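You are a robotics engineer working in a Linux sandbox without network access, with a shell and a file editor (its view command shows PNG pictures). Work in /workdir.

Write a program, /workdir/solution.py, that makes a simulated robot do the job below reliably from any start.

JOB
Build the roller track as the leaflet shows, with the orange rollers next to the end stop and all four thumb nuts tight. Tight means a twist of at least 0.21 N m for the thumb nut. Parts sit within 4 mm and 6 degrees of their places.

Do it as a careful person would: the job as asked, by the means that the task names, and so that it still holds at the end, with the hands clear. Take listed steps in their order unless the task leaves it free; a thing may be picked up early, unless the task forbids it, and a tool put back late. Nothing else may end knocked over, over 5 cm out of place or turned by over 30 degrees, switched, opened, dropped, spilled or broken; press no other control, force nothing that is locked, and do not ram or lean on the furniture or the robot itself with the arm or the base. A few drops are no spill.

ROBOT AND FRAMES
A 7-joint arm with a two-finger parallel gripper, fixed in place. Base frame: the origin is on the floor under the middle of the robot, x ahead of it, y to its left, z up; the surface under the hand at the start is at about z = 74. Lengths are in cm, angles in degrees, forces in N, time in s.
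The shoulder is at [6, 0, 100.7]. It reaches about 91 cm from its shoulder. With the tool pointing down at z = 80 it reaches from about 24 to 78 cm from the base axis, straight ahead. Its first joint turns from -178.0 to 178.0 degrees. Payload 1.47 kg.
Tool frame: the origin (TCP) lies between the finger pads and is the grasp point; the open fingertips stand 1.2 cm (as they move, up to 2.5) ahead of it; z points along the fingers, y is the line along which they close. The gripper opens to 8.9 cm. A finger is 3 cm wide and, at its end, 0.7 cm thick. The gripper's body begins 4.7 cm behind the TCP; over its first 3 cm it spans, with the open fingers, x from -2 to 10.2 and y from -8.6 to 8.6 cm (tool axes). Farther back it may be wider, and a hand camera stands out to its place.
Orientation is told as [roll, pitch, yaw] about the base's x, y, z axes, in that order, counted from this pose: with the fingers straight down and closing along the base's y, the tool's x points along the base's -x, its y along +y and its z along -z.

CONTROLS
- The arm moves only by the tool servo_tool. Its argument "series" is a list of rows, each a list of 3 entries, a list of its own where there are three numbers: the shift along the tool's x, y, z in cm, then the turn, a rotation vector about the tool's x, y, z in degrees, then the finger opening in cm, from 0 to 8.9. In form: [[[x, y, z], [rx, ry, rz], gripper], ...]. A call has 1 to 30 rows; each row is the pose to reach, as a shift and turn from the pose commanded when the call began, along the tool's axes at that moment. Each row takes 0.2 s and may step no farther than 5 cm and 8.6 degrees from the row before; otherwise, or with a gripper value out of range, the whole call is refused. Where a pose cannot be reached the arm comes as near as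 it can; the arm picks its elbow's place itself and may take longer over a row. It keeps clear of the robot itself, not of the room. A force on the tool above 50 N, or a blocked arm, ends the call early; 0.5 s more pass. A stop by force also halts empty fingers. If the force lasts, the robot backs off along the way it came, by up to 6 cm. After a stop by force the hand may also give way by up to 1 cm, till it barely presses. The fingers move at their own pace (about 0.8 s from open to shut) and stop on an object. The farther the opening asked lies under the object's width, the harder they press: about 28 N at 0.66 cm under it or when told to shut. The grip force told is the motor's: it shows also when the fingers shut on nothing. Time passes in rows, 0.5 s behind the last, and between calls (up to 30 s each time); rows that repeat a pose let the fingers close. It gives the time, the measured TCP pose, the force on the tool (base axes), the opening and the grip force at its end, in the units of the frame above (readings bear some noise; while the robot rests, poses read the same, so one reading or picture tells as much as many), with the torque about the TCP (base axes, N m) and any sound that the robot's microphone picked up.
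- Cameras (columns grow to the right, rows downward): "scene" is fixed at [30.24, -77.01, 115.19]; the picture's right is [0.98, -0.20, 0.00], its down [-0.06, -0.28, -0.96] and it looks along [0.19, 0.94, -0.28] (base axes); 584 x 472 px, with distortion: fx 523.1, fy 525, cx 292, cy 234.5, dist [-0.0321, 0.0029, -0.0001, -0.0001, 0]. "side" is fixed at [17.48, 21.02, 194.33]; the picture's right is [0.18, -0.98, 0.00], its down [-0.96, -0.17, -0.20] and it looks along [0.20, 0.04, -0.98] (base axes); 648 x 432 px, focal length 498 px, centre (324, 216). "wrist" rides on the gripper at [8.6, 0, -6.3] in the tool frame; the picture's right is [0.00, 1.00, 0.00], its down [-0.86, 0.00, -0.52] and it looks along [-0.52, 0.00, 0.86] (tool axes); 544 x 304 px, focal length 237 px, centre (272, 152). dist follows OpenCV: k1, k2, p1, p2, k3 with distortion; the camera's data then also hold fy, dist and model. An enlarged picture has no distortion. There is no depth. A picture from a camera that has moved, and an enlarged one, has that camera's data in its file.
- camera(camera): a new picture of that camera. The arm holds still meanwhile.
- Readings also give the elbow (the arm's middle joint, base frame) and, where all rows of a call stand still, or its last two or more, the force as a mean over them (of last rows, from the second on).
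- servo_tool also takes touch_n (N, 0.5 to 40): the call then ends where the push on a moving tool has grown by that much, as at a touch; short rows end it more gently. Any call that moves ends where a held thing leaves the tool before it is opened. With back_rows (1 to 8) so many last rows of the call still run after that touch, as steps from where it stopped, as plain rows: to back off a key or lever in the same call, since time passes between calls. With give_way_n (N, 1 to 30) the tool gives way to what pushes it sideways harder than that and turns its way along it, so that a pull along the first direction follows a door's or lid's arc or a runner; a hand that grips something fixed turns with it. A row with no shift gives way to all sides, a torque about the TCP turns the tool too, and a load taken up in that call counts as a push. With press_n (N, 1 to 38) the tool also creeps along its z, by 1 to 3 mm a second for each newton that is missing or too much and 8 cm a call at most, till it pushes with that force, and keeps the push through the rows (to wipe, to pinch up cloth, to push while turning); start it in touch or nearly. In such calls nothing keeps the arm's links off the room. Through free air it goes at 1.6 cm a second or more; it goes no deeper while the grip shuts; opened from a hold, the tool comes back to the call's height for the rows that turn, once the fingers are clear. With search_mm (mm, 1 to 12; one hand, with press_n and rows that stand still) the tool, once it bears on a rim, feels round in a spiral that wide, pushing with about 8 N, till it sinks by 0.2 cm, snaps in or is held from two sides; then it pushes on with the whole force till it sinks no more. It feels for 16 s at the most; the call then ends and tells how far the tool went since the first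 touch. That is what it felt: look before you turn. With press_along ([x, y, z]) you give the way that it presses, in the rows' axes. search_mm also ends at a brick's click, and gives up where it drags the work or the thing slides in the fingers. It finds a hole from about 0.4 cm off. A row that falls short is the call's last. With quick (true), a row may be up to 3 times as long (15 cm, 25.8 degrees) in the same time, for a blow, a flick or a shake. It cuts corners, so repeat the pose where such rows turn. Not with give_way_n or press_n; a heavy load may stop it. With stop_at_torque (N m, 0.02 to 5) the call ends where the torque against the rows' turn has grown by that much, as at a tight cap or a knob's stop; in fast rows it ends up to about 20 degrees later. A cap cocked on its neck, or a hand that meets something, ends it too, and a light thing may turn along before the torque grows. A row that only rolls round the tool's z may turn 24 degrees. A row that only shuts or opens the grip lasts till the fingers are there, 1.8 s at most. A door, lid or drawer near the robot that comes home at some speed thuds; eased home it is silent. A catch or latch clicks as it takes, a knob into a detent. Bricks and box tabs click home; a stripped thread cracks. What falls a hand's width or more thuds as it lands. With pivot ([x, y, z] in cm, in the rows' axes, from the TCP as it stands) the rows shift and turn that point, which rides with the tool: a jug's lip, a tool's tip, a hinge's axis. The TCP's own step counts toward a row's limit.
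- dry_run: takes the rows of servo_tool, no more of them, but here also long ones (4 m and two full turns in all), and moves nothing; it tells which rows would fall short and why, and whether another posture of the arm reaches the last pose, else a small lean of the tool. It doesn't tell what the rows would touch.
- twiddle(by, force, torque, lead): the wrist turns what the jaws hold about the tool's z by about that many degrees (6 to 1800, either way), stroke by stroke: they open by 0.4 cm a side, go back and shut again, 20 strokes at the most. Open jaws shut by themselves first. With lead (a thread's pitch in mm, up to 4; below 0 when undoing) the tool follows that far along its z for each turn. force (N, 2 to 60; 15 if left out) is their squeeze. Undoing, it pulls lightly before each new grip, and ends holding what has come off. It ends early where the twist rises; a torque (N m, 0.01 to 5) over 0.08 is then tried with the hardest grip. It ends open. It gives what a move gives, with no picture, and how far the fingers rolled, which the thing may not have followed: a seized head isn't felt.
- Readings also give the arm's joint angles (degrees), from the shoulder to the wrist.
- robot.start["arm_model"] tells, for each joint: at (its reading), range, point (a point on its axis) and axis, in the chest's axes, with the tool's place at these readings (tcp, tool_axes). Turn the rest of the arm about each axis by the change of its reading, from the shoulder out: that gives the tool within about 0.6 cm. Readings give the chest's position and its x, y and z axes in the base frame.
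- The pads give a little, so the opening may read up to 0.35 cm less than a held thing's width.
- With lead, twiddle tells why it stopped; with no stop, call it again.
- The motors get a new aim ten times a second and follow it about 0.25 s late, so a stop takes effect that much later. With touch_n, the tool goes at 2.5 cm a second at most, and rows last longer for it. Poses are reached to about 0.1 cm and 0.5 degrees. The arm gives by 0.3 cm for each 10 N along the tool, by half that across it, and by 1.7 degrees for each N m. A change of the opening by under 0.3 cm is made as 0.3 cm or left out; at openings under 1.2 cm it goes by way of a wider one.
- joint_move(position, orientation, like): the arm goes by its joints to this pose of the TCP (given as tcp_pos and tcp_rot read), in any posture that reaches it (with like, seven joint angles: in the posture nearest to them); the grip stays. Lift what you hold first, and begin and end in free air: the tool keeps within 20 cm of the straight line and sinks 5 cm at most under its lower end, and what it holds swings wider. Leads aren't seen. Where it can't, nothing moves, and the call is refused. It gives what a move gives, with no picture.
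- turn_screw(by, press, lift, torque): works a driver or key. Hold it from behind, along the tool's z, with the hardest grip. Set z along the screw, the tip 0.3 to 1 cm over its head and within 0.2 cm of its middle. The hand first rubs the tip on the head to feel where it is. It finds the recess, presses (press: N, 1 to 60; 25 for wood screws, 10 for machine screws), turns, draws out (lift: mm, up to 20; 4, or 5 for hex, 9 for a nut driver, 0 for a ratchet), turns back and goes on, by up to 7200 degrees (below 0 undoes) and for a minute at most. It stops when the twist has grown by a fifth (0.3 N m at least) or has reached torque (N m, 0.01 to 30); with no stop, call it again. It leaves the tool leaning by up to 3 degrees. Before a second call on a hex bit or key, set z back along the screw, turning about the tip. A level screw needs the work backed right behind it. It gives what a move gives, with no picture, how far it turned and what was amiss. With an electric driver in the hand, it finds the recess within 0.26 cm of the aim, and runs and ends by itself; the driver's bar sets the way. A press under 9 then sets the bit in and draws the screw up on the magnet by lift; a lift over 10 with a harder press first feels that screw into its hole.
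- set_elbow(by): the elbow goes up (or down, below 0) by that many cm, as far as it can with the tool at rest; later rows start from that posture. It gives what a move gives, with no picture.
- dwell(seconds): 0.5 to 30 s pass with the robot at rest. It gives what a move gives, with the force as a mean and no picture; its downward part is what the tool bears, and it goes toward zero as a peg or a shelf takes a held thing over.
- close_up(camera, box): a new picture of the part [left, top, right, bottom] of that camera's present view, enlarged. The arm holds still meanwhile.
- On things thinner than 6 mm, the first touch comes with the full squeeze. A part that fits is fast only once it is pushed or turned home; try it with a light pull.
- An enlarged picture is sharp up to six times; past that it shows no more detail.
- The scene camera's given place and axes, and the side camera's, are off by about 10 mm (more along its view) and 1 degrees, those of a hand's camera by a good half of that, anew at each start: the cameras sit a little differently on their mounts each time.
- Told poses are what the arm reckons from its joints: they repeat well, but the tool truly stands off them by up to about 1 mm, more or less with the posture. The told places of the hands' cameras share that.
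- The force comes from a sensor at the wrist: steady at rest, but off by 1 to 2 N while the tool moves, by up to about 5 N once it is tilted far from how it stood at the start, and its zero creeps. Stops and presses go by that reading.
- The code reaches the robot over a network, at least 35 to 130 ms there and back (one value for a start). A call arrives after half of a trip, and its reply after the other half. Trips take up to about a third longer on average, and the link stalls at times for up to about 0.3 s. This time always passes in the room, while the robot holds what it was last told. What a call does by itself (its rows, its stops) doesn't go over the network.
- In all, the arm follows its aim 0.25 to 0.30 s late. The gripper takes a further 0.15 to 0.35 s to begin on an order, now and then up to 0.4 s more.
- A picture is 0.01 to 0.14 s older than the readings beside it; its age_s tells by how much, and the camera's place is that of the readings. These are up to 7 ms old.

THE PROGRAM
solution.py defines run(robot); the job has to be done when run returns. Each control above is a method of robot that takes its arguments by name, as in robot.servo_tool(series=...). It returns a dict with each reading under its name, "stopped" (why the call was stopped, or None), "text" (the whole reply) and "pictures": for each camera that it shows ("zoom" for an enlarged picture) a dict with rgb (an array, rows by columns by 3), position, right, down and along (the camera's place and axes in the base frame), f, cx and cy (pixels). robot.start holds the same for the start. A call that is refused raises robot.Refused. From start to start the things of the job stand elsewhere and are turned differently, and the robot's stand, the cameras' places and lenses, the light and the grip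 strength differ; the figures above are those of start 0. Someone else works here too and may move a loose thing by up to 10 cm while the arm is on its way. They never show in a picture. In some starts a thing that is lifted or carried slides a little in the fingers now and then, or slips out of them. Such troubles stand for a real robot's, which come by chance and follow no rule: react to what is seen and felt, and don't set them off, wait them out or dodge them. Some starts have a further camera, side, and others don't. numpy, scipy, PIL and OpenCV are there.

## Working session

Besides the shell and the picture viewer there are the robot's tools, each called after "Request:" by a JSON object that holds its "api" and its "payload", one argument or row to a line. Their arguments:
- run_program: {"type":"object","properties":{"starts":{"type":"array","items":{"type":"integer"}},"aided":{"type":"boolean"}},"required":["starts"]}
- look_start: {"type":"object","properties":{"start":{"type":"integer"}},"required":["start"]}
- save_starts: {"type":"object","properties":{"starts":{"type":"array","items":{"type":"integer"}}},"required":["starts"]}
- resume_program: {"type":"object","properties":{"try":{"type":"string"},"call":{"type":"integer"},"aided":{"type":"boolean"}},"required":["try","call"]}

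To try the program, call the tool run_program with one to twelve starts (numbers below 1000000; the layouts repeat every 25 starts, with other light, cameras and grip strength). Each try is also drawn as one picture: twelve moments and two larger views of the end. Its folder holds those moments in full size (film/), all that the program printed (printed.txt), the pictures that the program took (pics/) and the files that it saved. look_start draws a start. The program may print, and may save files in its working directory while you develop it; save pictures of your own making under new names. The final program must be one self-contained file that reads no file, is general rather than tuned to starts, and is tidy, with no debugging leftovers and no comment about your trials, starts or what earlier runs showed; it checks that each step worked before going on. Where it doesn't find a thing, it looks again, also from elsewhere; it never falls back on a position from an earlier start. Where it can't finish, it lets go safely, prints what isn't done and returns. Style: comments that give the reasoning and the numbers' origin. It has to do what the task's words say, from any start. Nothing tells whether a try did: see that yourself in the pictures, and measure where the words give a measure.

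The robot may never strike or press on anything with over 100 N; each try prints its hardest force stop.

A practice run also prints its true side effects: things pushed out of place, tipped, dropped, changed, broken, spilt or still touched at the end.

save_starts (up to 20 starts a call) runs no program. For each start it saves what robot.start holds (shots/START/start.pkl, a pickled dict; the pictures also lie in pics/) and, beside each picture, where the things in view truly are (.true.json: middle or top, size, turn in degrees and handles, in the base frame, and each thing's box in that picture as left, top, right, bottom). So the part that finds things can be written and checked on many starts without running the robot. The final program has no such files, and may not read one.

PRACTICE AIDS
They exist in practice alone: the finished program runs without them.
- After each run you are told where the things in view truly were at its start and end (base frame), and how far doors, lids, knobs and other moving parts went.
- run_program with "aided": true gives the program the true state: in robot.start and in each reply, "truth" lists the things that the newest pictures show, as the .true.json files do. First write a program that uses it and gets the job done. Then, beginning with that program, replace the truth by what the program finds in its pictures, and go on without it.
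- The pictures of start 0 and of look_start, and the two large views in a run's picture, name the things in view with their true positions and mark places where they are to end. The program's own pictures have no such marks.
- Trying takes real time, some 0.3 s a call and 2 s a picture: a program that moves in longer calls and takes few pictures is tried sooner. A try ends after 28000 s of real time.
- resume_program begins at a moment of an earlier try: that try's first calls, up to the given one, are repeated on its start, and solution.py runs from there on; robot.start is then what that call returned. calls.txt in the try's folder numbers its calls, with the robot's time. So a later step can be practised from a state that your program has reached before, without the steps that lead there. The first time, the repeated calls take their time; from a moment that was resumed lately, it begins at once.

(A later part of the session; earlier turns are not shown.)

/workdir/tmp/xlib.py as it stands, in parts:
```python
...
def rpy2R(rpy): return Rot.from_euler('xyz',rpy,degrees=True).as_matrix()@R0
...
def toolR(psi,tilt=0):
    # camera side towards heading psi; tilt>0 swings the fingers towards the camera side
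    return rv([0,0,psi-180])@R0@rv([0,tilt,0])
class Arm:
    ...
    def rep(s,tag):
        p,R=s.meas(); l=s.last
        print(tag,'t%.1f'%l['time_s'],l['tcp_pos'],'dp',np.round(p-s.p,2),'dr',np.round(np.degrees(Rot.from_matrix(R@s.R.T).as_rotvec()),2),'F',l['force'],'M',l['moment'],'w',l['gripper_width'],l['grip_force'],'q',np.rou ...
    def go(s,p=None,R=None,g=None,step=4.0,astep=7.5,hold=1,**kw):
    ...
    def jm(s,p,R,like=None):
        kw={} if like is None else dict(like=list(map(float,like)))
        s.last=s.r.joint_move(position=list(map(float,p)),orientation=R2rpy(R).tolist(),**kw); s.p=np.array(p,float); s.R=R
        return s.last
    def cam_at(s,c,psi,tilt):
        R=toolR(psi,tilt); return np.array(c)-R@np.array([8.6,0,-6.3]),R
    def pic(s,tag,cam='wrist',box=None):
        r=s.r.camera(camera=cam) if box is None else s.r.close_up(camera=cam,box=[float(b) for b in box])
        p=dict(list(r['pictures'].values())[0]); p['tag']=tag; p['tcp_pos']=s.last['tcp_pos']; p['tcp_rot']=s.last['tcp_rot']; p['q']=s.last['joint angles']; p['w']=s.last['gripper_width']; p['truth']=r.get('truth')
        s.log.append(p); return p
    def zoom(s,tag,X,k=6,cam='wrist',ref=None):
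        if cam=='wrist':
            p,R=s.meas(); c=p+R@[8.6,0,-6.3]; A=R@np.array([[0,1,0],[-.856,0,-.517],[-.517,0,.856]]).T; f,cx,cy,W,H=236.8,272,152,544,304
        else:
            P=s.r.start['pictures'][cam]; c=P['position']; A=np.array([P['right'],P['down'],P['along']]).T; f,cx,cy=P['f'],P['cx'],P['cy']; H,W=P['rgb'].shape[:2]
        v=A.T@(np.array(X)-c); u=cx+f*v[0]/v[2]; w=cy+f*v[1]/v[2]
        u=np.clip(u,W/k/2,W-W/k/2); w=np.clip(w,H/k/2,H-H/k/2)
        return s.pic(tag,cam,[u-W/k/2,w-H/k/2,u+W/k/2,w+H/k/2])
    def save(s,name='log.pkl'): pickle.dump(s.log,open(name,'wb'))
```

View /workdir/tmp/g.png

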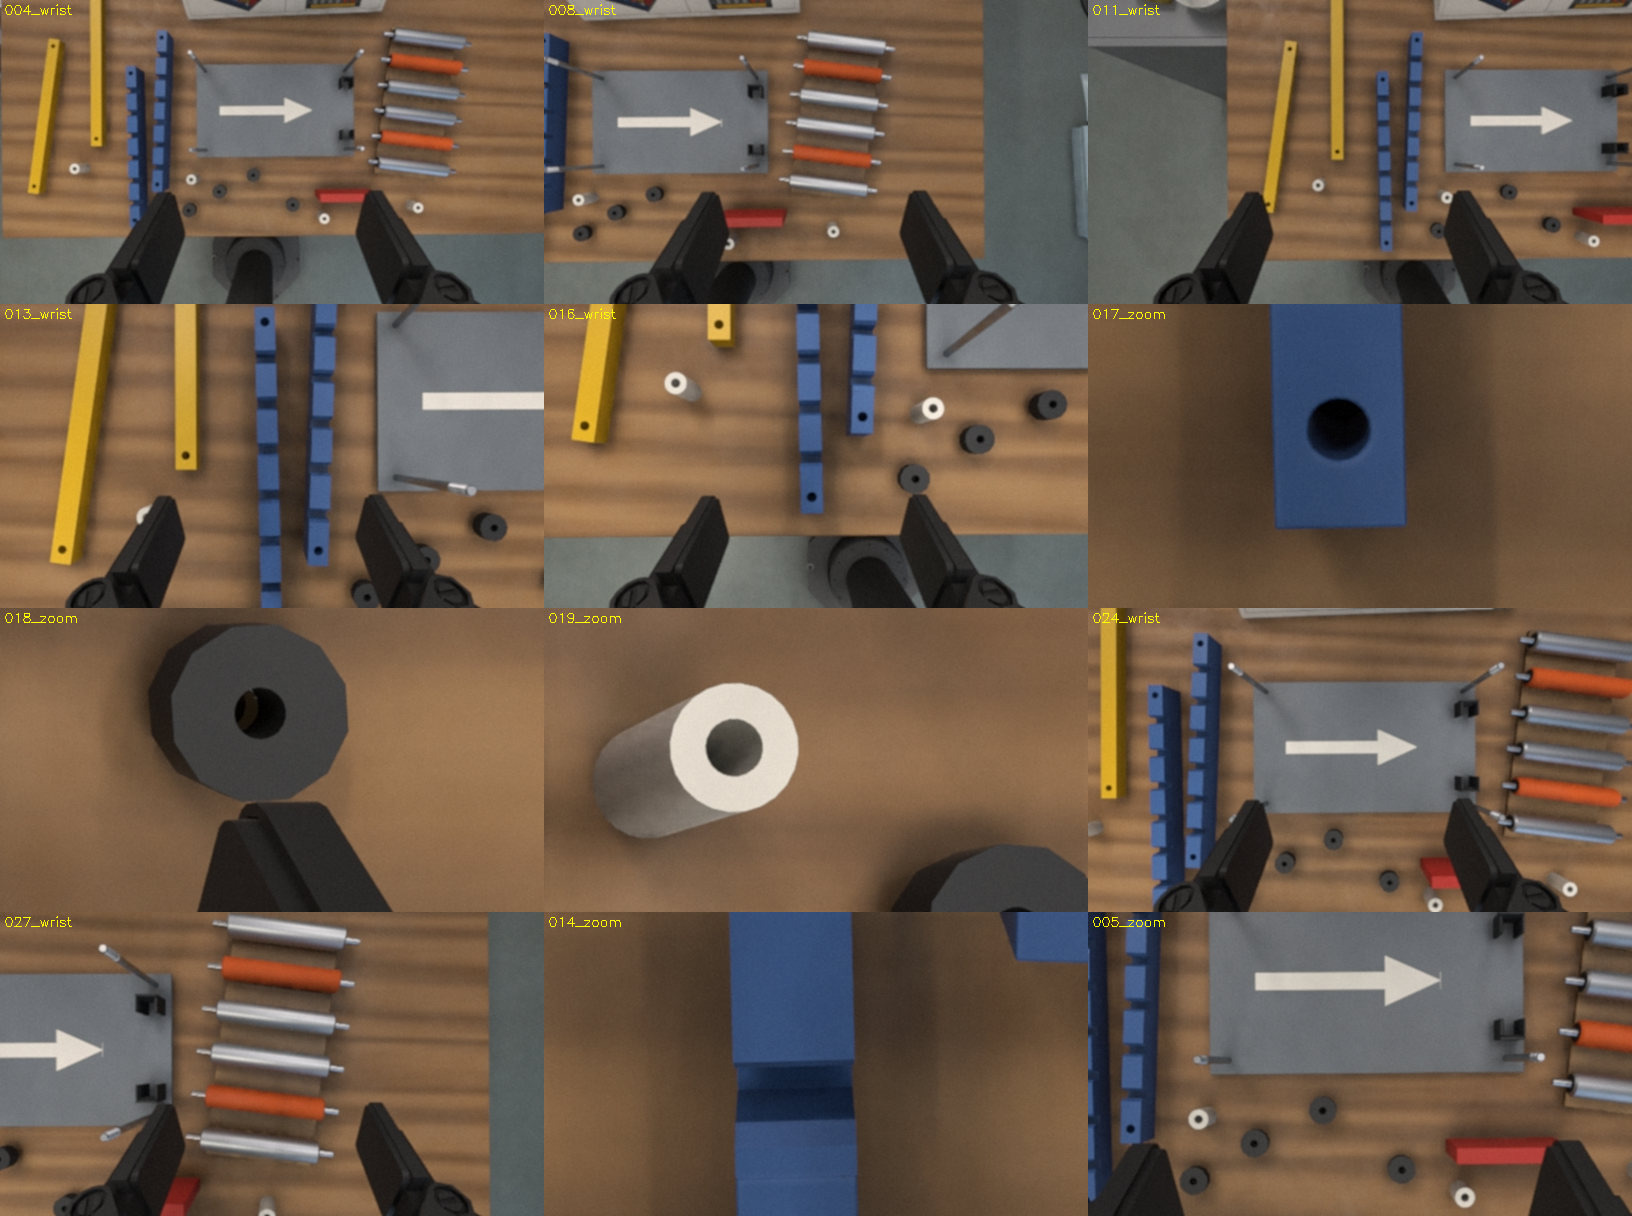

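View /workdir/tmp/g2.png

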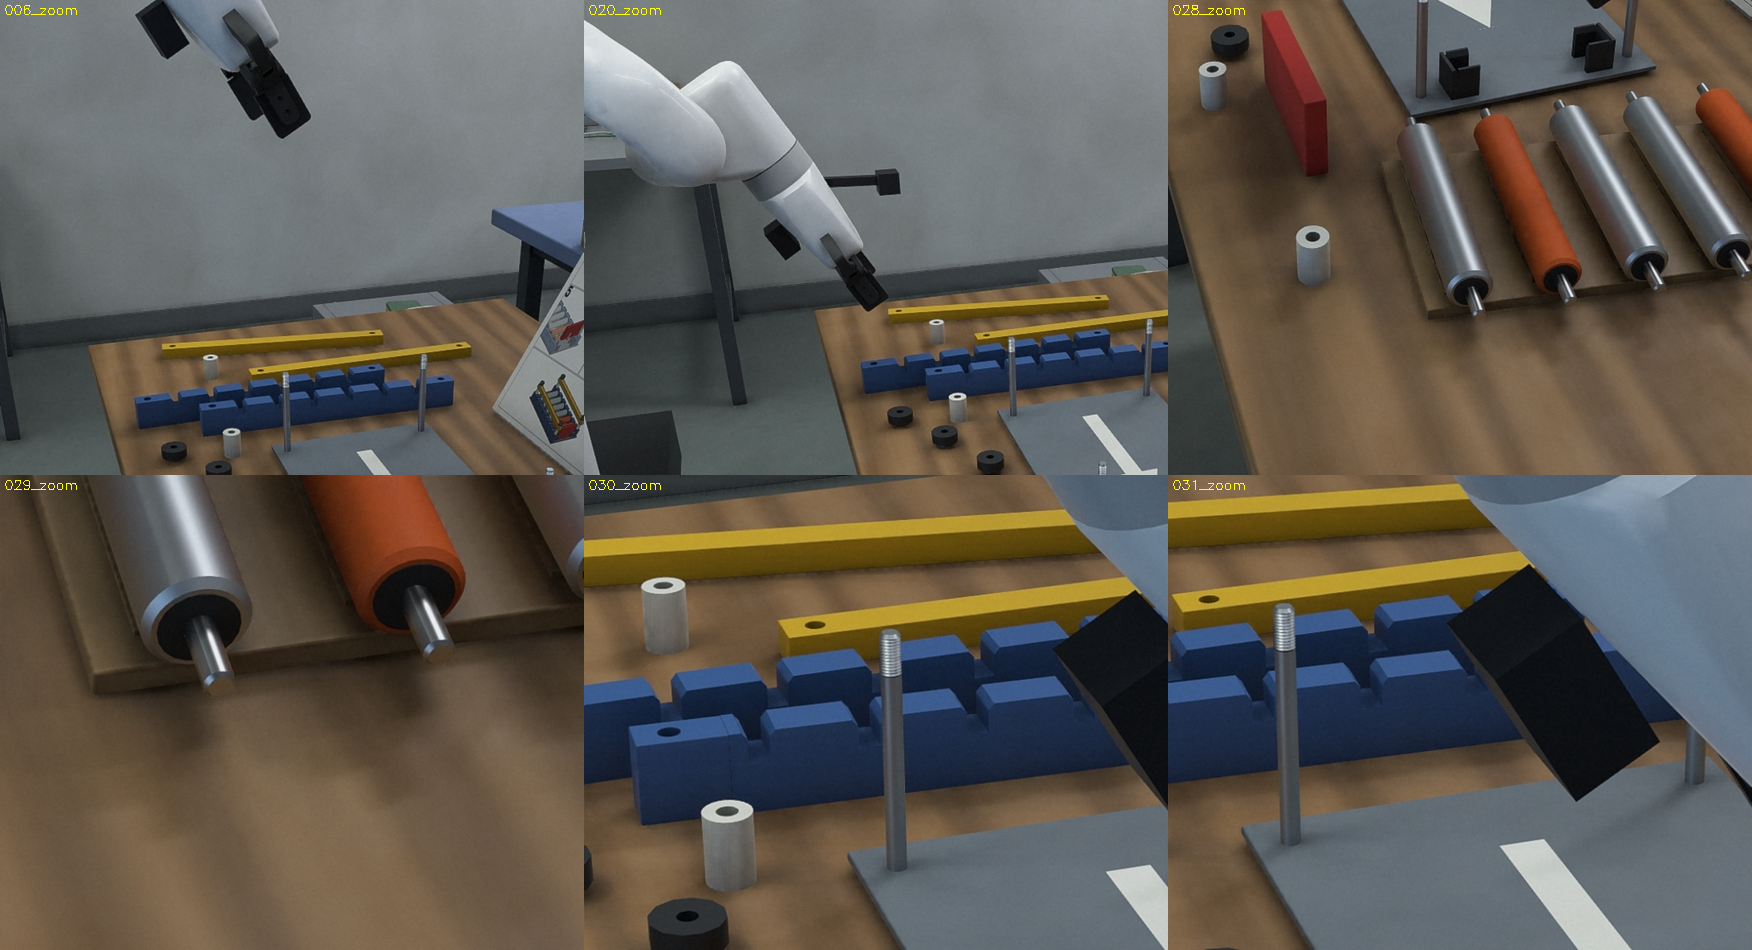

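```bash
cd /workdir; cat > tmp/v0.py <<'EOF'
import pickle,numpy as np
L=pickle.load(open('runs/004_start5/log.pkl','rb'))
p=[l for l in L if l['tag']=='plate'][0]
def bp(p,u,v,z):
    d=p['right']*(u-p['cx'])/p['f']+p['down']*(v-p['cy'])/p['f']+p['along']; return p['position']+d*(z-p['position'][2])/d[2]
for u,v in [(166,74),(386,74),(166,204),(388,204),(198,139),(328,139)]: print(bp(p,u,v,74.6))
import sys; sys.path.insert(0,'tmp'); from xlib import *
for l in L:
    if 'wrist' and abs(l['position'][2]-l['tcp_pos'][2])<11 and np.linalg.norm(l['position']-l['tcp_pos'])<12:
        R=rpy2R(l['tcp_rot']); print(l['tag'],np.round(R.T@(l['position']-l['tcp_pos']),2),np.round(R.T@l['along'],4),l['f'],l['cx'],l['cy'])
EOF
python3 tmp/v0.py
```

```text
[73.60241458  7.73821748 74.6       ]
[ 73.62597013 -25.10985573  74.6       ]
[54.20576949  7.75999333 74.6       ]
[ 54.1840301  -25.42927452  74.6       ]
[63.91035751  2.97766151 74.6       ]
[ 63.91096876 -16.43946935  74.6       ]
top [ 8.63  0.   -6.32] [-5.155e-01  8.000e-04  8.569e-01] 236.8 272.0 152.0
top2 [ 8.63  0.01 -6.32] [-5.155e-01  6.000e-04  8.569e-01] 473.6 272.0 152.0
top [ 8.61 -0.07 -6.28] [-5.157e-01  8.000e-04  8.568e-01] 236.8 272.0 152.0
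top [ 8.64 -0.   -6.3 ] [-0.5153  0.0014  0.857 ] 236.8 272.0 152.0
rail [ 8.65 -0.   -6.31] [-0.5152  0.001   0.8571] 236.8 272.0 152.0
railend [ 8.65 -0.   -6.31] [-0.5151  0.001   0.8571] 1420.0 256.1 -607.4
rail [ 8.64 -0.01 -6.26] [-0.5162  0.001   0.8564] 236.8 272.0 152.0
railend [ 8.65 -0.01 -6.26] [-0.5165  0.0011  0.8563] 1420.0 275.9 -121.1
nut [ 8.65 -0.01 -6.25] [-0.5167  0.0011  0.8562] 1420.4 -337.1 -33.9
sleeve [ 8.65 -0.01 -6.25] [-0.5168  0.0011  0.8561] 1420.4 -512.8 424.9
plate [ 8.61 -0.01 -6.29] [-0.5155  0.001   0.8569] 236.8 272.0 152.0
rollers [ 8.64 -0.03 -6.27] [-5.157e-01  6.000e-04  8.568e-01] 236.8 272.0 152.0
```

```bash
cd /workdir; cat > tmp/e2.py <<'EOF'
def look(a,X,dist,psi,lean):
    # camera at dist from X, tool tilt = 31+lean
    R=toolR(psi,31+lean); al=R@np.array([-.517,0,.856]); c=np.array(X)-al*dist
    a.go(c-R@np.array([8.6,0,-6.3]),R,hold=3)
def run(robot):
    a=Arm(robot)
    a.go(a.p+[0,0,12])
    C=np.array([63.9,-8.8,74.6])
    p,R=a.cam_at(C+[0,0,38],0,31)
    a.jm(p,R,[0,-10,0,80,0,60,0]); a.rep('jm')
    for i in range(4):
        r=robot.camera(camera='wrist'); P=r['pictures']['wrist']; print(r.get('time_s'),r.get('tcp_pos'),P['position'],P['along'])
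    print(r['text'],list(r))
    a.go(a.p+[5,5,0],hold=0);a.rep('h0')
    for i in range(4):
        r=robot.camera(camera='wrist'); P=r['pictures']['wrist']; print(r.get('time_s'),r.get('tcp_pos'),P['position'],P['along'])
    for i in range(3):
        r=robot.dwell(seconds=0.5); print(r['time_s'],r['tcp_pos'],r['tcp_rot'])
    studs=[C+[sx*8.3,sy*15,10.5] for sx in(-1,1) for sy in(-1,1)]
    for dist,psi,lean in [(38,0,0),(30,0,-31),(30,45,-31),(30,90,-31),(30,90,0),(40,120,-15),(28,45,10),(28,0,20),(28,-45,10),(40,-120,-15),(30,-90,0),(30,-90,-31),(30,-45,-31),(26,0,-15)]:
        look(a,C+[0,0,2],dist,psi,lean); a.rep('v')
        a.pic('full'); a.zoom('arrow',C+[0,2,0],1.6)
        a.zoom('tail',C+[0,11.7,0],6); a.zoom('head',C+[0,-5,0],4)
        for s in studs: a.zoom('stud',s,5)
        a.zoom('br',C+[5.5,-15,1.5],5); a.zoom('br',C+[-5.5,-15,1.5],5)
    for g in (8.9,7,5,3,2,1.3,0):
        a.go(g=g,hold=6); a.rep('g'); a.pic('fing'); a.zoom('fingL',a.p+a.R@[0,-g/2,1],2.5); a.zoom('fingR',a.p+a.R@[0,g/2,1],2.5)
    a.go(g=8.9,hold=6)
    # hand shape from the scene camera
    a.go([50,-25,100],toolR(-20,0)); a.zoom('hand',a.p+[0,0,6],3,'scene')
    a.go(g=2,hold=6); a.zoom('hand',a.p+[0,0,6],3,'scene')
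    a.go([50,-25,100],toolR(-110,0)); a.zoom('hand',a.p+[0,0,6],3,'scene')
    a.go(g=8.9,hold=6); a.zoom('hand',a.p+[0,0,6],3,'scene')
    a.save()
EOF
cat tmp/xlib.py tmp/e2.py > solution.py
```

```text
(no output)
```

Request:
{"api": "run_program", "payload": {
  "starts": [5]
}}

```text
start 5: the program ran to its end; ended at 87 s after 205 calls; force stops 0; side effects: none; picture: runs/005_start5/film.png
truly, at the start (base frame, cm): slotted side rail middle [63.1, 14.7, 75.8], turned 178.0 degrees; guide bar middle [62.5, 40.1, 74.8], turned 172.0 degrees; slotted side rail middle [55.8, 20.2, 75.8], turned 1.0 degrees; guide bar middle [72.6, 29.0, 74.8], turned 0.0 degrees; steel roller middle [51.3, -37.6, 76.2], turned 0.0 degrees; steel roller middle [62.0, -39.0, 76.2], turned 0.0 degrees; steel roller middle [67.4, -39.7, 76.2], turned 0.0 degrees; steel roller middle [78.1, -41.2, 76.2], turned 0.0 degrees; brake roller middle [56.7, -38.3, 76.2], turned 0.0 degrees; brake roller middle [72.7, -40.5, 76.2], turned 0.0 degrees; spacer sleeve middle [51.4, 32.5, 75.5], turned 109.0 degrees; spacer sleeve middle [48.9, 8.5, 75.5], turned -21.0 degrees; spacer sleeve middle [42.7, -38.5, 75.5], turned 176.0 degrees; spacer sleeve middle [40.6, -19.0, 75.5], turned 94.0 degrees; end stop middle [45.5, -23.5, 77.1], turned 0.0 degrees; thumb nut middle [42.2, 9.6, 74.8], turned -162.0 degrees
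truly, at the end (base frame, cm): slotted side rail middle [63.1, 14.7, 75.8], turned 178.0 degrees; guide bar middle [62.5, 40.1, 74.8], turned 172.0 degrees; slotted side rail middle [55.8, 20.2, 75.8], turned 1.0 degrees; guide bar middle [72.6, 29.0, 74.8], turned 0.0 degrees; steel roller middle [51.3, -37.6, 76.2], turned 0.0 degrees; steel roller middle [62.0, -39.0, 76.2], turned 0.0 degrees; steel roller middle [67.4, -39.7, 76.2], turned 0.0 degrees; steel roller middle [78.1, -41.2, 76.2], turned 0.0 degrees; brake roller middle [56.7, -38.3, 76.2], turned 0.0 degrees; brake roller middle [72.7, -40.5, 76.2], turned 0.0 degrees; spacer sleeve middle [51.4, 32.5, 75.5], turned 109.0 degrees; spacer sleeve middle [48.9, 8.5, 75.5], turned -21.0 degrees; spacer sleeve middle [42.7, -38.5, 75.5], turned 176.0 degrees; spacer sleeve middle [40.6, -19.0, 75.5], turned 94.0 degrees; end stop middle [45.5, -23.5, 77.1], turned 0.0 degrees; thumb nut middle [42.2, 9.6, 74.8], turned -162.0 degrees
02  0.23] F [-0.1, -0.6, -0.5] M [0.09, -0.07, 0.02] w 8.87 0.0 q [ -51   11   25  118   48   48 -104] 
v t35.4 [53.88, -8.78, 92.28] dp [ 0.01  0.02 -0.01] dr [-0.13 -0.   -0.06] F [-0.3, -0.9, -0.2] M [0.11, -0.13, 0.11] w 8.87 0.1 q [ -43   -7   36  141  129   10 -130] 
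v t39.1 [58.87, -3.7, 93.78] dp [ 0.03  0.04 -0.01] dr [-0.   0.  -0.1] F [-0.4, -0.8, 0.2] M [0.14, -0.1, 0.1] w 8.87 0.1 q [-123  -35  120   99  176  -35 -123] 
v t41.9 [60.52, -8.74, 101.37] dp [-1.42  3.45 -5.42] dr [-10.65  -1.63  30.19] F [-0.1, -0.5, -0.2] M [0.09, -0.05, 0.02] w 8.87 0.2 q [-172  -56  154   29  176  -90  -96] 
v t45.1 [59.22, -3.15, 90.14] dp [-4.68  1.59 -6.63] dr [-10.6   -1.53  30.2 ] F [-0.1, -0.6, 0.3] M [0.13, -0.06, 0.05] w 8.87 0.0 q [-142  -39  150   89  151  -49  -87] 
v t47.5 [63.14, -9.86, 90.94] dp [-0.76  5.85 -5.04] dr [-19.69  -3.93  30.05] F [-0.1, -0.4, 0.4] M [0.07, -0.05, 0.02] w 8.87 0.0 q [-176  -51  167   53  172  -67 -122] 
v t50.0 [65.41, -6.76, 90.3] dp [-3.38  6.93 -5.68] dr [-19.3   -6.03  18.95] F [-0.1, -0.6, 0.5] M [0.13, -0.04, 0.04] w 8.87 0.0 q [-176  -62  169   34  171  -76 -153] 
v t52.8 [60.67, -4.95, 86.51] dp [-3.49  3.85 -6.76] dr [-18.46  -4.71  11.98] F [-0.5, -0.9, 0.5] M [0.15, -0.09, 0.08] w 8.87 0.0 q [-172  -31  174   93  159  -36 -176] 
g t55.7 [60.67, -4.92, 86.52] dp [-3.49  3.88 -6.75] dr [-18.44  -4.81  11.96] F [-0.1, -0.7, 0.4] M [0.13, -0.04, 0.06] w 8.87 0.1 q [-172  -31  174   93  159  -36 -176] 
g t58.6 [60.67, -4.92, 86.52] dp [-3.49  3.88 -6.75] dr [-18.44  -4.81  11.96] F [-0.2, -0.7, 0.3] M [0.13, -0.06, 0.06] w 6.99 0.0 q [-172  -31  174   93  159  -36 -176] 
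g t61.4 [60.67, -4.92, 86.52] dp [-3.49  3.88 -6.75] dr [-18.44  -4.81  11.96] F [-0.1, -0.7, 0.5] M [0.13, -0.04, 0.06] w 4.99 0.2 q [-172  -31  174   93  159  -36 -176] 
g t64.1 [60.67, -4.92, 86.52] dp [-3.49  3.88 -6.75] dr [-18.44  -4.81  11.96] F [-0.1, -0.7, 0.6] M [0.13, -0.03, 0.05] w 2.99 0.1 q [-172  -31  174   93  159  -36 -176] 
g t66.7 [60.67, -4.92, 86.52] dp [-3.49  3.88 -6.75] dr [-18.44  -4.81  11.96] F [-0.2, -0.9, 0.4] M [0.15, -0.04, 0.07] w 2.0 0.0 q [-172  -31  174   93  159  -36 -176] 
g t69.8 [60.67, -4.92, 86.52] dp [-3.49  3.88 -6.75] dr [-18.44  -4.81  11.96] F [0.0, -0.7, 0.4] M [0.13, -0.02, 0.05] w 1.28 0.1 q [-172  -31  174   93  159  -36 -176] 
g t72.5 [60.67, -4.92, 86.52] dp [-3.49  3.88 -6.75] dr [-18.44  -4.81  11.96] F [-0.1, -0.6, 0.6] M [0.13, -0.02, 0.05] w 0.0 22.6 q [-172  -31  174   93  159  -36 -176]
```

```bash
cd /workdir; d=$(ls -d runs/* | tail -1); echo $d; cat $d/printed.txt | head -c 2600
```

```text
runs/005_start5
jm t5.1 [59.77, -8.78, 102.74] dp [-0.    0.02 -0.03] dr [-0.   0.1 -0. ] F [-0.2, -0.6, 0.0] M [0.08, -0.08, 0.06] w 8.87 0.0 q [-20  -7   9 126  13  30 -20] 
None None [ 63.94  -8.79 112.61] [-2.7e-03 -6.0e-04 -1.0e+00]
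None None [ 63.94  -8.79 112.61] [-2.7e-03 -4.0e-04 -1.0e+00]
None None [ 63.94  -8.8  112.61] [-2.7e-03 -2.0e-04 -1.0e+00]
None None [ 63.94  -8.81 112.62] [-2.7e-03 -1.0e-04 -1.0e+00]
taken ['stopped', 'text', 'taken', 'pictures']
h0 t6.5 [64.82, -3.91, 102.82] dp [ 0.05 -0.11  0.05] dr [ 0.   0.2 -0.2] F [0.5, -0.5, 0.4] M [0.06, 0.03, 0.04] w 8.87 0.1 q [-17   2  13 117   3  30  -6] 
None None [ 68.98  -3.82 112.6 ] [-4.3e-03 -3.0e-04 -1.0e+00]
None None [ 68.96  -3.8  112.58] [-4.e-03 -1.e-04 -1.e+00]
None None [ 68.95  -3.8  112.6 ] [-0.0032 -0.     -1.    ]
None None [ 68.95  -3.81 112.61] [-0.0028 -0.     -1.    ]
7.9 [64.77, -3.81, 102.74] [-0.1, 30.9, 179.9]
9.0 [64.77, -3.81, 102.74] [-0.1, 30.9, 179.9]
10.1 [64.77, -3.81, 102.74] [-0.1, 30.9, 179.9]
v t11.6 [59.83, -8.72, 104.77] dp [-0.03  0.08 -0.  ] dr [ 0.09  0.1  -0.05] F [-0.3, -0.6, 0.5] M [0.09, -0.05, 0.05] w 8.87 0.1 q [-20  -8   9 124  12  34 -19] 
v t14.7 [70.8, -8.82, 96.0] dp [-0.01 -0.02  0.02] dr [ 0.1 -0.1 -0.1] F [-0.4, -0.8, 0.4] M [0.11, -0.05, 0.0] w 8.87 0.0 q [-13  40   9  62  -6  78  -5] 
v t18.0 [68.83, -3.94, 95.96] dp [ 0.04 -0.03 -0.02] dr [ 0.07 -0.07 -0.2 ] F [0.3, -0.4, -0.1] M [0.05, 0.04, 0.0] w 8.87 0.1 q [-15  34  17  73 -10  75 -43] 
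v t21.3 [63.93, -1.88, 96.02] dp [0.03 0.01 0.04] dr [-0.  -0.1 -0.1] F [-0.4, -0.2, 0.0] M [0.03, -0.06, 0.02] w 8.87 0.1 q [-22  23  25  90 -10  69 -85] 
v t24.4 [63.9, -12.86, 96.75] dp [ 0.   -0.   -0.02] dr [-0.2  -0.26  0.05] F [-0.2, -0.8, 0.0] M [0.08, 0.01, -0.03] w 8.87 0.0 q [ -42   36   28   73   13   83 -111] 
v t27.6 [61.94, -5.38, 106.82] dp [-0.    0.03  0.03] dr [-0.13 -0.18 -0.03] F [-0.2, -0.2, 0.7] M [-0.01, -0.03, -0.01] w 8.87 0.0 q [ -30   31   31   61   -2  100 -122] 
v t31.9 [58.9, -13.83, 93.81] dp [0.06 0.03 0.02] dr [-0.12  0.02  0.23] F [-0.1, -0.6, -0.5] M [0.09, -0.07, 0.02] w 8.87 0.0 q [ -51   11   25  118   48   48 -104] 
v t35.4 [53.88, -8.78, 92.28] dp [ 0.01  0.02 -0.01] dr [-0.13 -0.   -0.06] F [-0.3, -0.9, -0.2] M [0.11, -0.13, 0.11] w 8.87 0.1 q [ -43   -7   36  141  129   10 -130] 
v t39.1 [58.87, -3.7, 93.78] dp [ 0.03  0.04 -0.01] dr [-0.   0.  -0.1] F [-0.4, -0.8, 0.2] M [0.14, -0.1, 0.1] w 8.87 0.1 q [-123  -35  120   99  176  -35 -123] 
v t41.9 [60.52, -8.74, 101.37] dp [-1.42  3.45 -5.42] dr [-10.65  -1.63  30.19] F [-0.1, -0.5, -0.2] M [0.09, -0.05, 0.02] w 8.87 
```

```bash
cd /workdir; cat > tmp/show.py <<'EOF'
import sys,pickle,cv2,numpy as np
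def grid(ims,cols,w,out,labels=None):
    o=[]
    for i,im in enumerate(ims):
        h=int(im.shape[0]*w/im.shape[1]); im=cv2.resize(np.ascontiguousarray(im),(w,h),interpolation=cv2.INTER_CUBIC if w>im.shape[1] else cv2.INTER_AREA)
        if labels is not None: cv2.putText(im,str(labels[i]),(4,14),0,0.45,(255,255,0),1)
        o.append(im)
    H=max(i.shape[0] for i in o); o=[np.pad(i,((0,H-i.shape[0]),(0,0),(0,0))) for i in o]
    while len(o)%cols: o.append(np.zeros_like(o[0]))
    cv2.imwrite(out,np.vstack([np.hstack(o[i:i+cols]) for i in range(0,len(o),cols)])[...,::-1])
if __name__=='__main__':
    L=pickle.load(open(sys.argv[1],'rb')); idx=eval(sys.argv[4]); gam=float(sys.argv[5]) if len(sys.argv)>5 else 1
    grid([((L[i]['rgb']/255.)**gam*255).astype(np.uint8) for i in idx],int(sys.argv[2]),int(sys.argv[3]),'tmp/g.png',[f"{i} {L[i]['tag']}" for i in idx])
EOF
python3 tmp/show.py runs/005_start5/log.pkl 3 500 "[10,11,12,13,14,17,18,19,161,162,163,164]"
```

```text
(no output)
```

View /workdir/tmp/g.png

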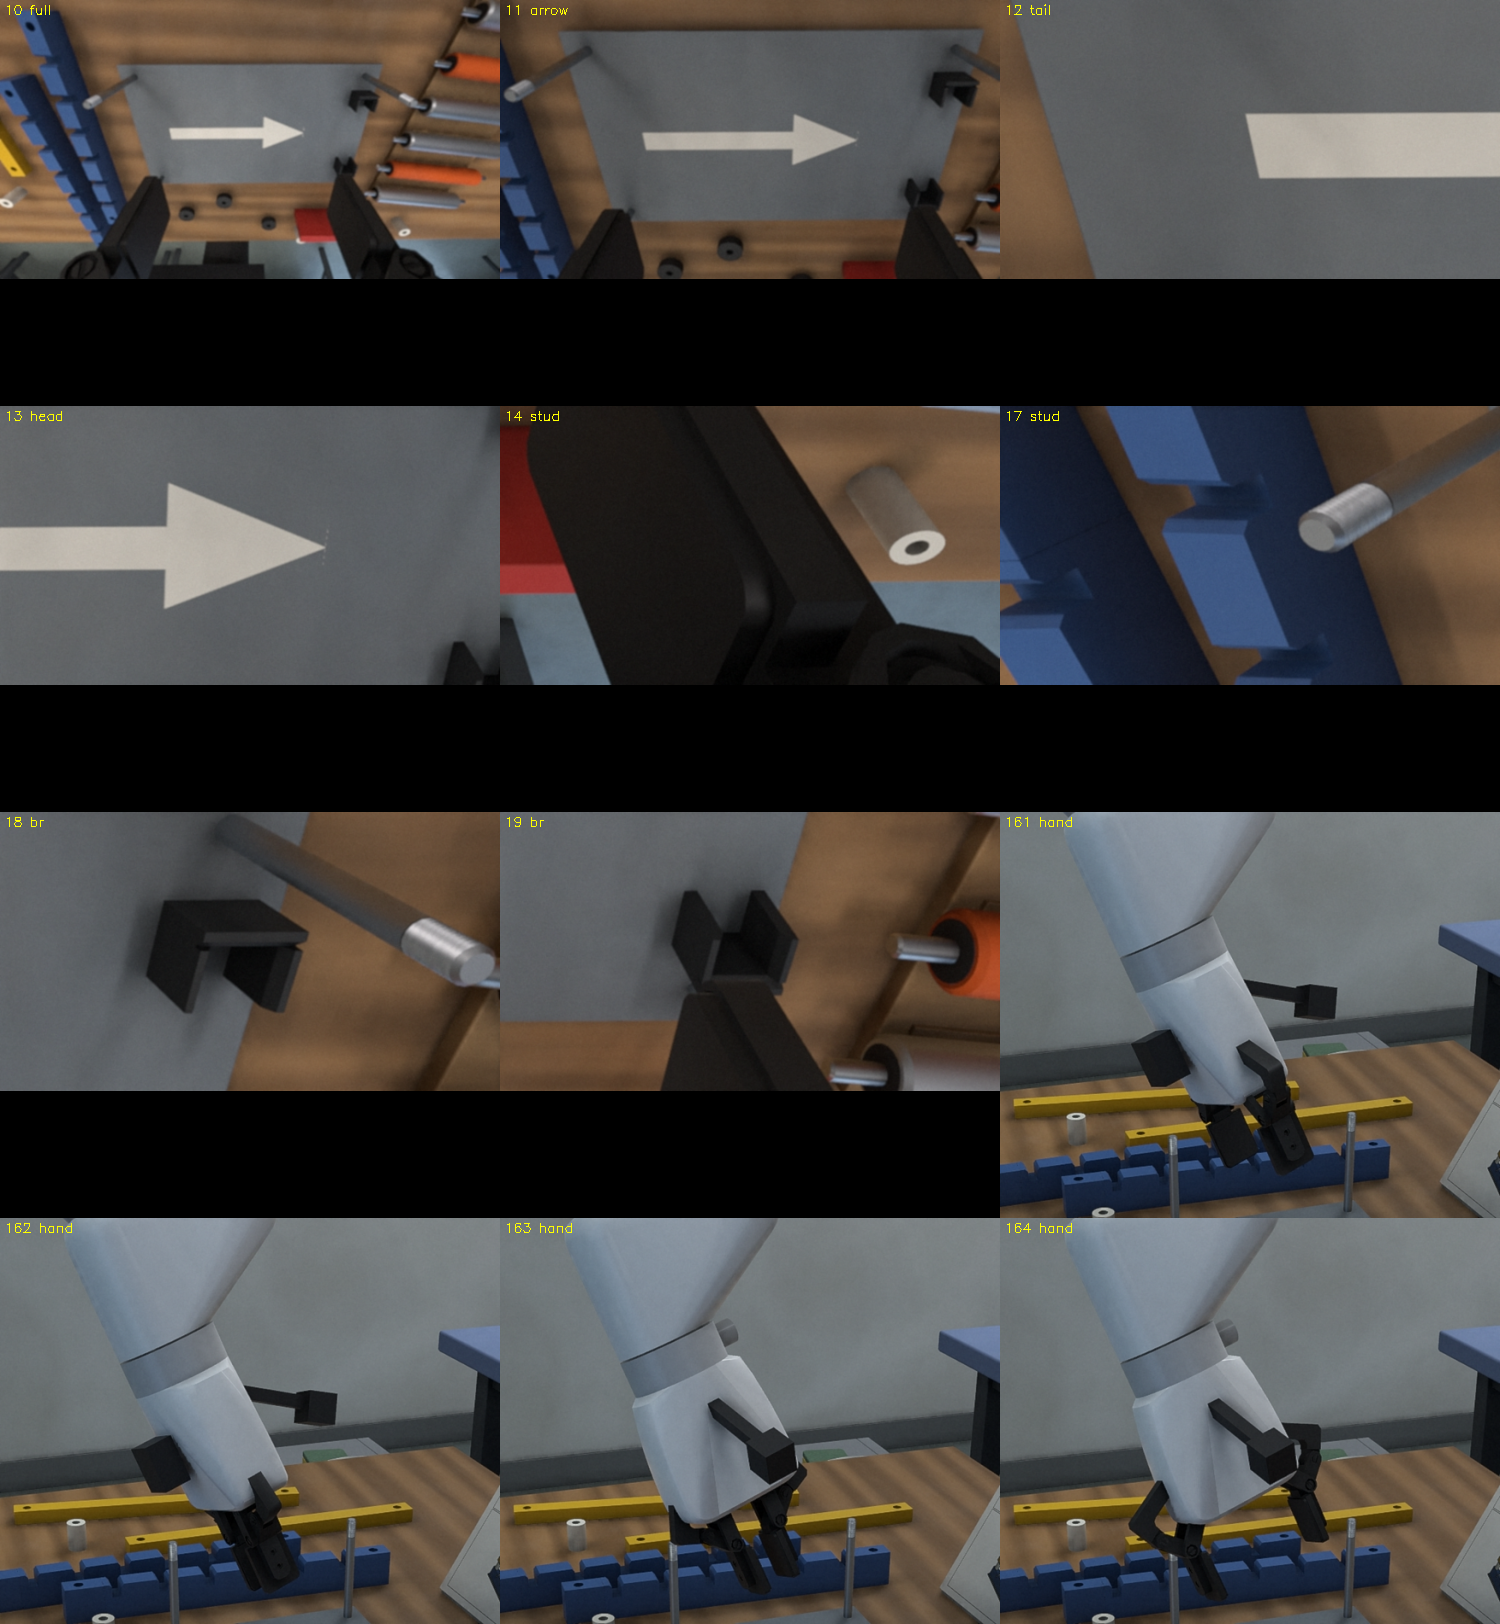

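```bash
cd /workdir; cat > tmp/vis0.py <<'EOF'
import pickle,numpy as np,cv2,sys
from scipy.spatial.transform import Rotation as Rot
from scipy.optimize import least_squares
from scipy.ndimage import map_coordinates, gaussian_filter1d
def rv(v): return Rot.from_rotvec(np.radians(v)).as_matrix()
class V:
    def __init__(s,p):
        s.rgb=p['rgb']; s.c0=np.array(p['position']); A=np.array([p['right'],p['down'],p['along']]).T
        U,_,W=np.linalg.svd(A); s.A0=U@W; s.f=p['f']; s.pp=np.array([p['cx'],p['cy']]); s.tag=p['tag']; s.set(np.zeros(6)); s.p=p
        s.off=0.5
    def set(s,m): s.c=s.c0+s.A0@m[:3]; s.A=s.A0@rv(m[3:6])
    def proj(s,X):
        v=(np.asarray(X)-s.c)@s.A; return s.pp+s.f*v[...,:2]/v[...,2:]-s.off
    def ray(s,uv):
        d=(np.asarray(uv,float)+s.off-s.pp)/s.f; return np.concatenate([d,np.ones(d.shape[:-1]+(1,))],-1)@s.A.T
    def plane(s,uv,z):
        d=s.ray(uv); return s.c+d*((z-s.c[2])/d[...,2:])
def edges(img,uv,n,L):
    t=np.arange(-L,L+.01,.5); X=uv[:,None]+t[None,:,None]*n[:,None]
    H,W=img.shape; ok=(X[...,0].min(1)>1)&(X[...,0].max(1)<W-2)&(X[...,1].min(1)>1)&(X[...,1].max(1)<H-2)
    pr=map_coordinates(img,[X[...,1],X[...,0]],order=1,mode='nearest')
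    g=-gaussian_filter1d(pr,2,axis=1,order=1,mode='nearest')*2
    k=np.clip(g.argmax(1),1,len(t)-2); i=np.arange(len(k)); a,b,c=g[i,k-1],g[i,k],g[i,k+1]
    d=t[k]+.5*np.clip(.5*(a-c)/np.minimum(a-2*b+c,-1e-6),-1,1)
    return uv+d[:,None]*n,np.where(ok,b,0)
def arrow(g,n=14):
    x0,x1,x2,w,h=g
    C=np.array([[x0,-w],[x1,-w],[x1,-h],[x2,0],[x1,h],[x1,w],[x0,w],[x0,-w]])
    P=[];N=[]
    for a,b in zip(C[:-1],C[1:]):
        t=np.linspace(.15,.85,n)[:,None]; P.append(a+(b-a)*t); d=(b-a)/np.linalg.norm(b-a); N.append(np.tile([d[1],-d[0]],(n,1)))
    return np.pad(np.vstack(P),((0,0),(0,1))),np.pad(np.vstack(N),((0,0),(0,1)))
def place(P,pose): return P@rv([0,0,pose[3]]).T+pose[:3]
EOF
cat > tmp/ba.py <<'EOF'
import sys; sys.path.insert(0,'tmp')
from vis0 import *
L=pickle.load(open('runs/005_start5/log.pkl','rb'))
allv=[V(p) for p in L[:140]]
for off in (0.5,0.0):
  for v in allv: v.off=off
  vs=[(i,v) for i,v in enumerate(allv) if v.tag in('full','arrow','tail','head')]
  x=np.r_[np.zeros(6),63.9,-6.8,74.6,-90, 3.9,19.4,1,2.7, 0]
  def geo(x): return (-x[11]/2,x[10],x[11]/2,x[12],x[13])
  for it,Lcm in enumerate([1.2,1.0,.6,.3,.2,.15]):
    obs=[]
    P,N=arrow(geo(x))
    for i,v in vs:
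        if it<2 and v.tag!='full': continue
        v.set(x[:6]); W=place(P,x[6:10]); uv=v.proj(W); Tn=np.cross([0,0,1],N)@rv([0,0,x[9]]).T
        t=v.proj(W+.01*Tn)-uv; t/=np.linalg.norm(t,axis=1)[:,None]; n=np.c_[t[:,1],-t[:,0]]; n*=np.sign(((v.proj(W+.01*N@rv([0,0,x[9]]).T)-uv)*n).sum(1))[:,None]
        sc=v.f/np.linalg.norm(v.c-x[6:9])
        q,s=edges(v.rgb.min(2).astype(np.float32),uv,n,max(3,Lcm*sc)); ok=s>8
        obs.append((i,v,q,n,ok,sc))
    def res(x,split=False):
        P,_=arrow(geo(x)); W=place(P,x[6:10]); r=[]
        for i,v,q,n,ok,sc in obs:
            v.set(x[:6]); r.append(((((q-v.proj(W))*n).sum(1)-x[14])/sc)[ok])
        return r if split else np.concatenate(r)
    x=least_squares(res,x,loss='soft_l1',f_scale=.02).x
  print(off,np.round(x,3), 'rms',np.median(abs(res(x)))*1.48)
  if off==.5:
    X=x.copy()
    print(' '.join('%d:%s %.3f'%(o[0],o[1].tag[0],np.median(abs(r))*1.48) for o,r in zip(obs,res(x,True)) if len(r)))
    for (i,v,q,n,ok,sc) in obs:
        if v.tag!='arrow': continue
        P,_=arrow(geo(x))
        f=lambda d:((((q-v.proj(place(P,x[6:10]+[d[0],d[1],0,d[2]])))*n).sum(1)-x[14])/sc)[ok]
        r=least_squares(f,np.zeros(3),loss='soft_l1',f_scale=.02); print(i,np.round(r.x,3),'%.3f'%(np.median(abs(r.fun))*1.48),np.round(v.p['q']))
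np.save('tmp/x5.npy',X)
EOF
python3 tmp/ba.py
```

```text
0.5 [ 4.0000e-02  4.9900e-01 -1.0840e+00  2.1600e-01  3.1800e-01  3.6900e-01
  6.3548e+01 -7.0730e+00  7.4808e+01 -9.0101e+01  3.9920e+00  2.0071e+01
  9.2100e-01  2.7210e+00  3.6900e-01] rms 0.016192920571335333
0:f 0.021 1:a 0.022 2:t 0.023 3:h 0.021 10:f 0.025 11:a 0.022 12:t 0.006 13:h 0.015 20:f 0.019 21:a 0.018 22:t 0.030 23:h 0.015 30:f 0.019 31:a 0.012 32:t 0.006 33:h 0.021 40:f 0.012 41:a 0.009 42:t 0.002 43:h 0.010 50:f 0.041 51:a 0.038 52:t 0.035 53:h 0.040 60:f 0.018 61:a 0.014 62:t 0.004 63:h 0.012 70:f 0.037 71:a 0.029 72:t 0.037 73:h 0.021 80:f 0.022 81:a 0.026 82:t 0.007 83:h 0.024 90:f 0.018 91:a 0.014 92:t 0.014 93:h 0.015 100:f 0.015 101:a 0.015 102:t 0.005 103:h 0.021 110:f 0.013 111:a 0.008 112:t 0.002 113:h 0.007 120:f 0.010 121:a 0.004 122:t 0.010 123:h 0.011 130:f 0.008 131:a 0.013 132:t 0.040 133:h 0.012
1 [0.022 0.009 0.043] 0.010 [-20.  -8.   9. 124.  12.  34. -19.]
11 [ 0.022  0.006 -0.009] 0.006 [-13.  40.   9.  62.  -6.  78.  -5.]
21 [-0.018  0.008 -0.007] 0.005 [-15.  34.  17.  73. -10.  75. -43.]
31 [-0.    -0.011 -0.002] 0.009 [-22.  23.  25.  90. -10.  69. -85.]
41 [ 0.003 -0.009 -0.005] 0.005 [ -42.   36.   28.   73.   13.   83. -111.]
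51 [ 0.035 -0.013  0.021] 0.006 [ -30.   31.   31.   61.   -2.  100. -122.]
61 [0.014 0.003 0.018] 0.006 [ -51.   11.   25.  118.   48.   48. -104.]
71 [-0.019  0.022  0.038] 0.005 [ -43.   -7.   36.  141.  129.   10. -130.]
81 [-0.023  0.001 -0.007] 0.005 [-123.  -35.  120.   99.  176.  -35. -123.]
91 [-0.006 -0.014  0.014] 0.006 [-172.  -56.  154.   29.  176.  -90.  -96.]
101 [-0.006 -0.024  0.011] 0.007 [-142.  -39.  150.   89.  151.  -49.  -87.]
111 [-0.007  0.003  0.004] 0.004 [-176.  -51.  167.   53.  172.  -67. -122.]
121 [ 0.     0.003 -0.017] 0.004 [-176.  -62.  169.   34.  171.  -76. -153.]
131 [-0.01   0.011 -0.029] 0.010 [-172.  -31.  174.   93.  159.  -36. -176.]
0.0 [ 5.7000e-02  5.0800e-01 -1.0410e+00  1.6100e-01  3.7100e-01  3.4700e-01
  6.3548e+01 -7.0700e+00  7.4809e+01 -9.0086e+01  4.0080e+00  2.0000e+01
  9.0700e-01  2.6990e+00  4.9000e-01] rms 0.024082830236404684
```

```bash
cd /workdir; cat > tmp/ba2.py <<'EOF'
import sys; sys.path.insert(0,'tmp')
from vis0 import *
from show import grid
np.set_printoptions(suppress=True,precision=3,linewidth=150)
L=pickle.load(open('runs/005_start5/log.pkl','rb'))
allv=[V(p) for p in L[:140]]; x=np.load('tmp/x5.npy')
for v in allv: v.set(x[:6])
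def cedges(rgb,uv,n,L):
    t=np.arange(-L,L+.01,.5); X=uv[:,None]+t[None,:,None]*n[:,None]
    H,W=rgb.shape[:2]; ok=(X[...,0].min(1)>1)&(X[...,0].max(1)<W-2)&(X[...,1].min(1)>1)&(X[...,1].max(1)<H-2)
    g=0
    for c in range(3):
        pr=map_coordinates(rgb[...,c].astype(np.float32),[X[...,1],X[...,0]],order=1,mode='nearest'); g=g+(gaussian_filter1d(pr,2,axis=1,order=1,mode='nearest')*2)**2
    g=np.sqrt(g)
    k=np.clip(g.argmax(1),1,len(t)-2); i=np.arange(len(k)); a,b,c=g[i,k-1],g[i,k],g[i,k+1]
    d=t[k]+.5*np.clip(.5*(a-c)/np.minimum(a-2*b+c,-1e-6),-1,1)
    return uv+d[:,None]*n,np.where(ok,b,0)
def fit(model,p,views,Ls,thr=5):
    p=np.array(p,float)
    for Lcm in Ls:
        obs=[]
        for v in views:
            P,T=model(p,v); uv=v.proj(P); t=v.proj(P+.01*T)-uv; t/=np.linalg.norm(t,axis=1)[:,None]; n=np.c_[t[:,1],-t[:,0]]
            sc=v.f/np.linalg.norm(v.c-P.mean(0)); q,s=cedges(v.rgb,uv,n,max(2.5,Lcm*sc)); ok=s>thr
            if ok.sum()>5: obs.append((v,q,n,ok,sc))
        f=lambda p:np.concatenate([(((q-v.proj(model(p,v)[0]))*n).sum(1)/sc)[ok] for v,q,n,ok,sc in obs])
        r=least_squares(f,p,loss='cauchy',f_scale=max(.015,Lcm/6)); p=r.x
    return p,np.median(abs(r.fun))*1.48
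pose=x[6:10]; Rp=rv([0,0,pose[3]])
def rect(p,v):
    P=[];T=[]; cam=Rp.T@(v.c-pose[:3]); t=np.linspace(.2,.8,20)
    x0,x1,y0,y1,z=p
    for k,(a,b,nrm) in enumerate([((x0,y0),(x1,y0),(0,-1)),((x1,y0),(x1,y1),(1,0)),((x1,y1),(x0,y1),(0,1)),((x0,y1),(x0,y0),(-1,0))]):
        a=np.array(a);b=np.array(b); Q=np.c_[a+(b-a)*t[:,None],np.full(20,z)]
        P.append(Q); T.append(np.tile(np.r_[(b-a)/np.linalg.norm(b-a),0],(20,1)))
    return place(np.vstack(P),pose),np.vstack(T)@Rp.T
print('rect',fit(rect,[-14.7,18.3,-9.5,9.5,0],[v for v in allv if v.tag=='arrow'],[.6,.4,.2,.15]))
def stud(p,v):
    c=place(np.array([p[0],p[1],0]),pose); d=(v.c-c)[:2]; D=np.linalg.norm(d); a0=np.arctan2(d[1],d[0]); r=p[2]; da=np.arccos(r/D)
    z=np.linspace(.8,8,30); P=np.vstack([c+np.c_[np.full(30,r*np.cos(a)),np.full(30,r*np.sin(a)),z] for a in(a0+da,a0-da)])
    return P,np.tile([0,0,1.],(60,1))
def top(p,v):
    a=np.linspace(0,2*np.pi,40,endpoint=False); P=np.c_[p[0]+p[3]*np.cos(a),p[1]+p[3]*np.sin(a),np.full(40,p[2])]
    return place(P,pose),np.c_[-np.sin(a),np.cos(a),0*a]@Rp.T
if __name__=='__main__':
  for sx in(-13.2,16.8):
    for sy in(-8.3,8.3):
        p,e=fit(stud,[sx,sy,.4],[v for v in allv if v.tag in('stud','arrow','br')],[.5,.3,.2,.1,.06],3); print('stud',p,e)
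        print('  top',fit(top,[p[0],p[1],10.1,.28],[v for v in allv if v.tag in('stud',)],[.15,.1,.06,.04],3))
  ims=[]
  for i in [17,18,24,26,27,37,46,47,57,64,66,67]:
    v=allv[i]; im=v.rgb.copy()
    for sx in(-13.2,16.8):
      for sy in(-8.3,8.3):
        for z in (9.5,10,10.5):
          u=v.proj(place(np.array([sx,sy,z]),pose)); cv2.circle(im,tuple(np.round(u).astype(int).tolist()),2,(255,0,0),-1)
    ims.append(im)
  grid(ims,4,400,'tmp/g.png')
EOF
python3 tmp/ba2.py
```

```text
rect (array([-15.014,  19.015,  -9.99 ,  10.015,  -0.052]), np.float64(0.022575282064779698))
stud [-13.06   -8.533   0.39 ] 0.023129485115336114
  top (array([-13.058,  -8.538,   9.887,   0.305]), np.float64(0.01677635745594021))
stud [-13.06    8.518   0.393] 0.02077529793899473
  top (array([-13.072,   8.516,   9.895,   0.307]), np.float64(0.01524702622411195))
stud [17.042 -8.527  0.393] 0.01898779100712756
  top (array([17.026, -8.529,  9.92 ,  0.302]), np.float64(0.015644863627938384))
stud [17.019  8.539  0.391] 0.024656186985962013
  top (array([16.993,  8.524,  9.942,  0.305]), np.float64(0.022333116182026918))/workdir/tmp/ba2.py:39: RuntimeWarning: invalid value encountered in arccos
  c=place(np.array([p[0],p[1],0]),pose); d=(v.c-c)[:2]; D=np.linalg.norm(d); a0=np.arctan2(d[1],d[0]); r=p[2]; da=np.arccos(r/D)
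```

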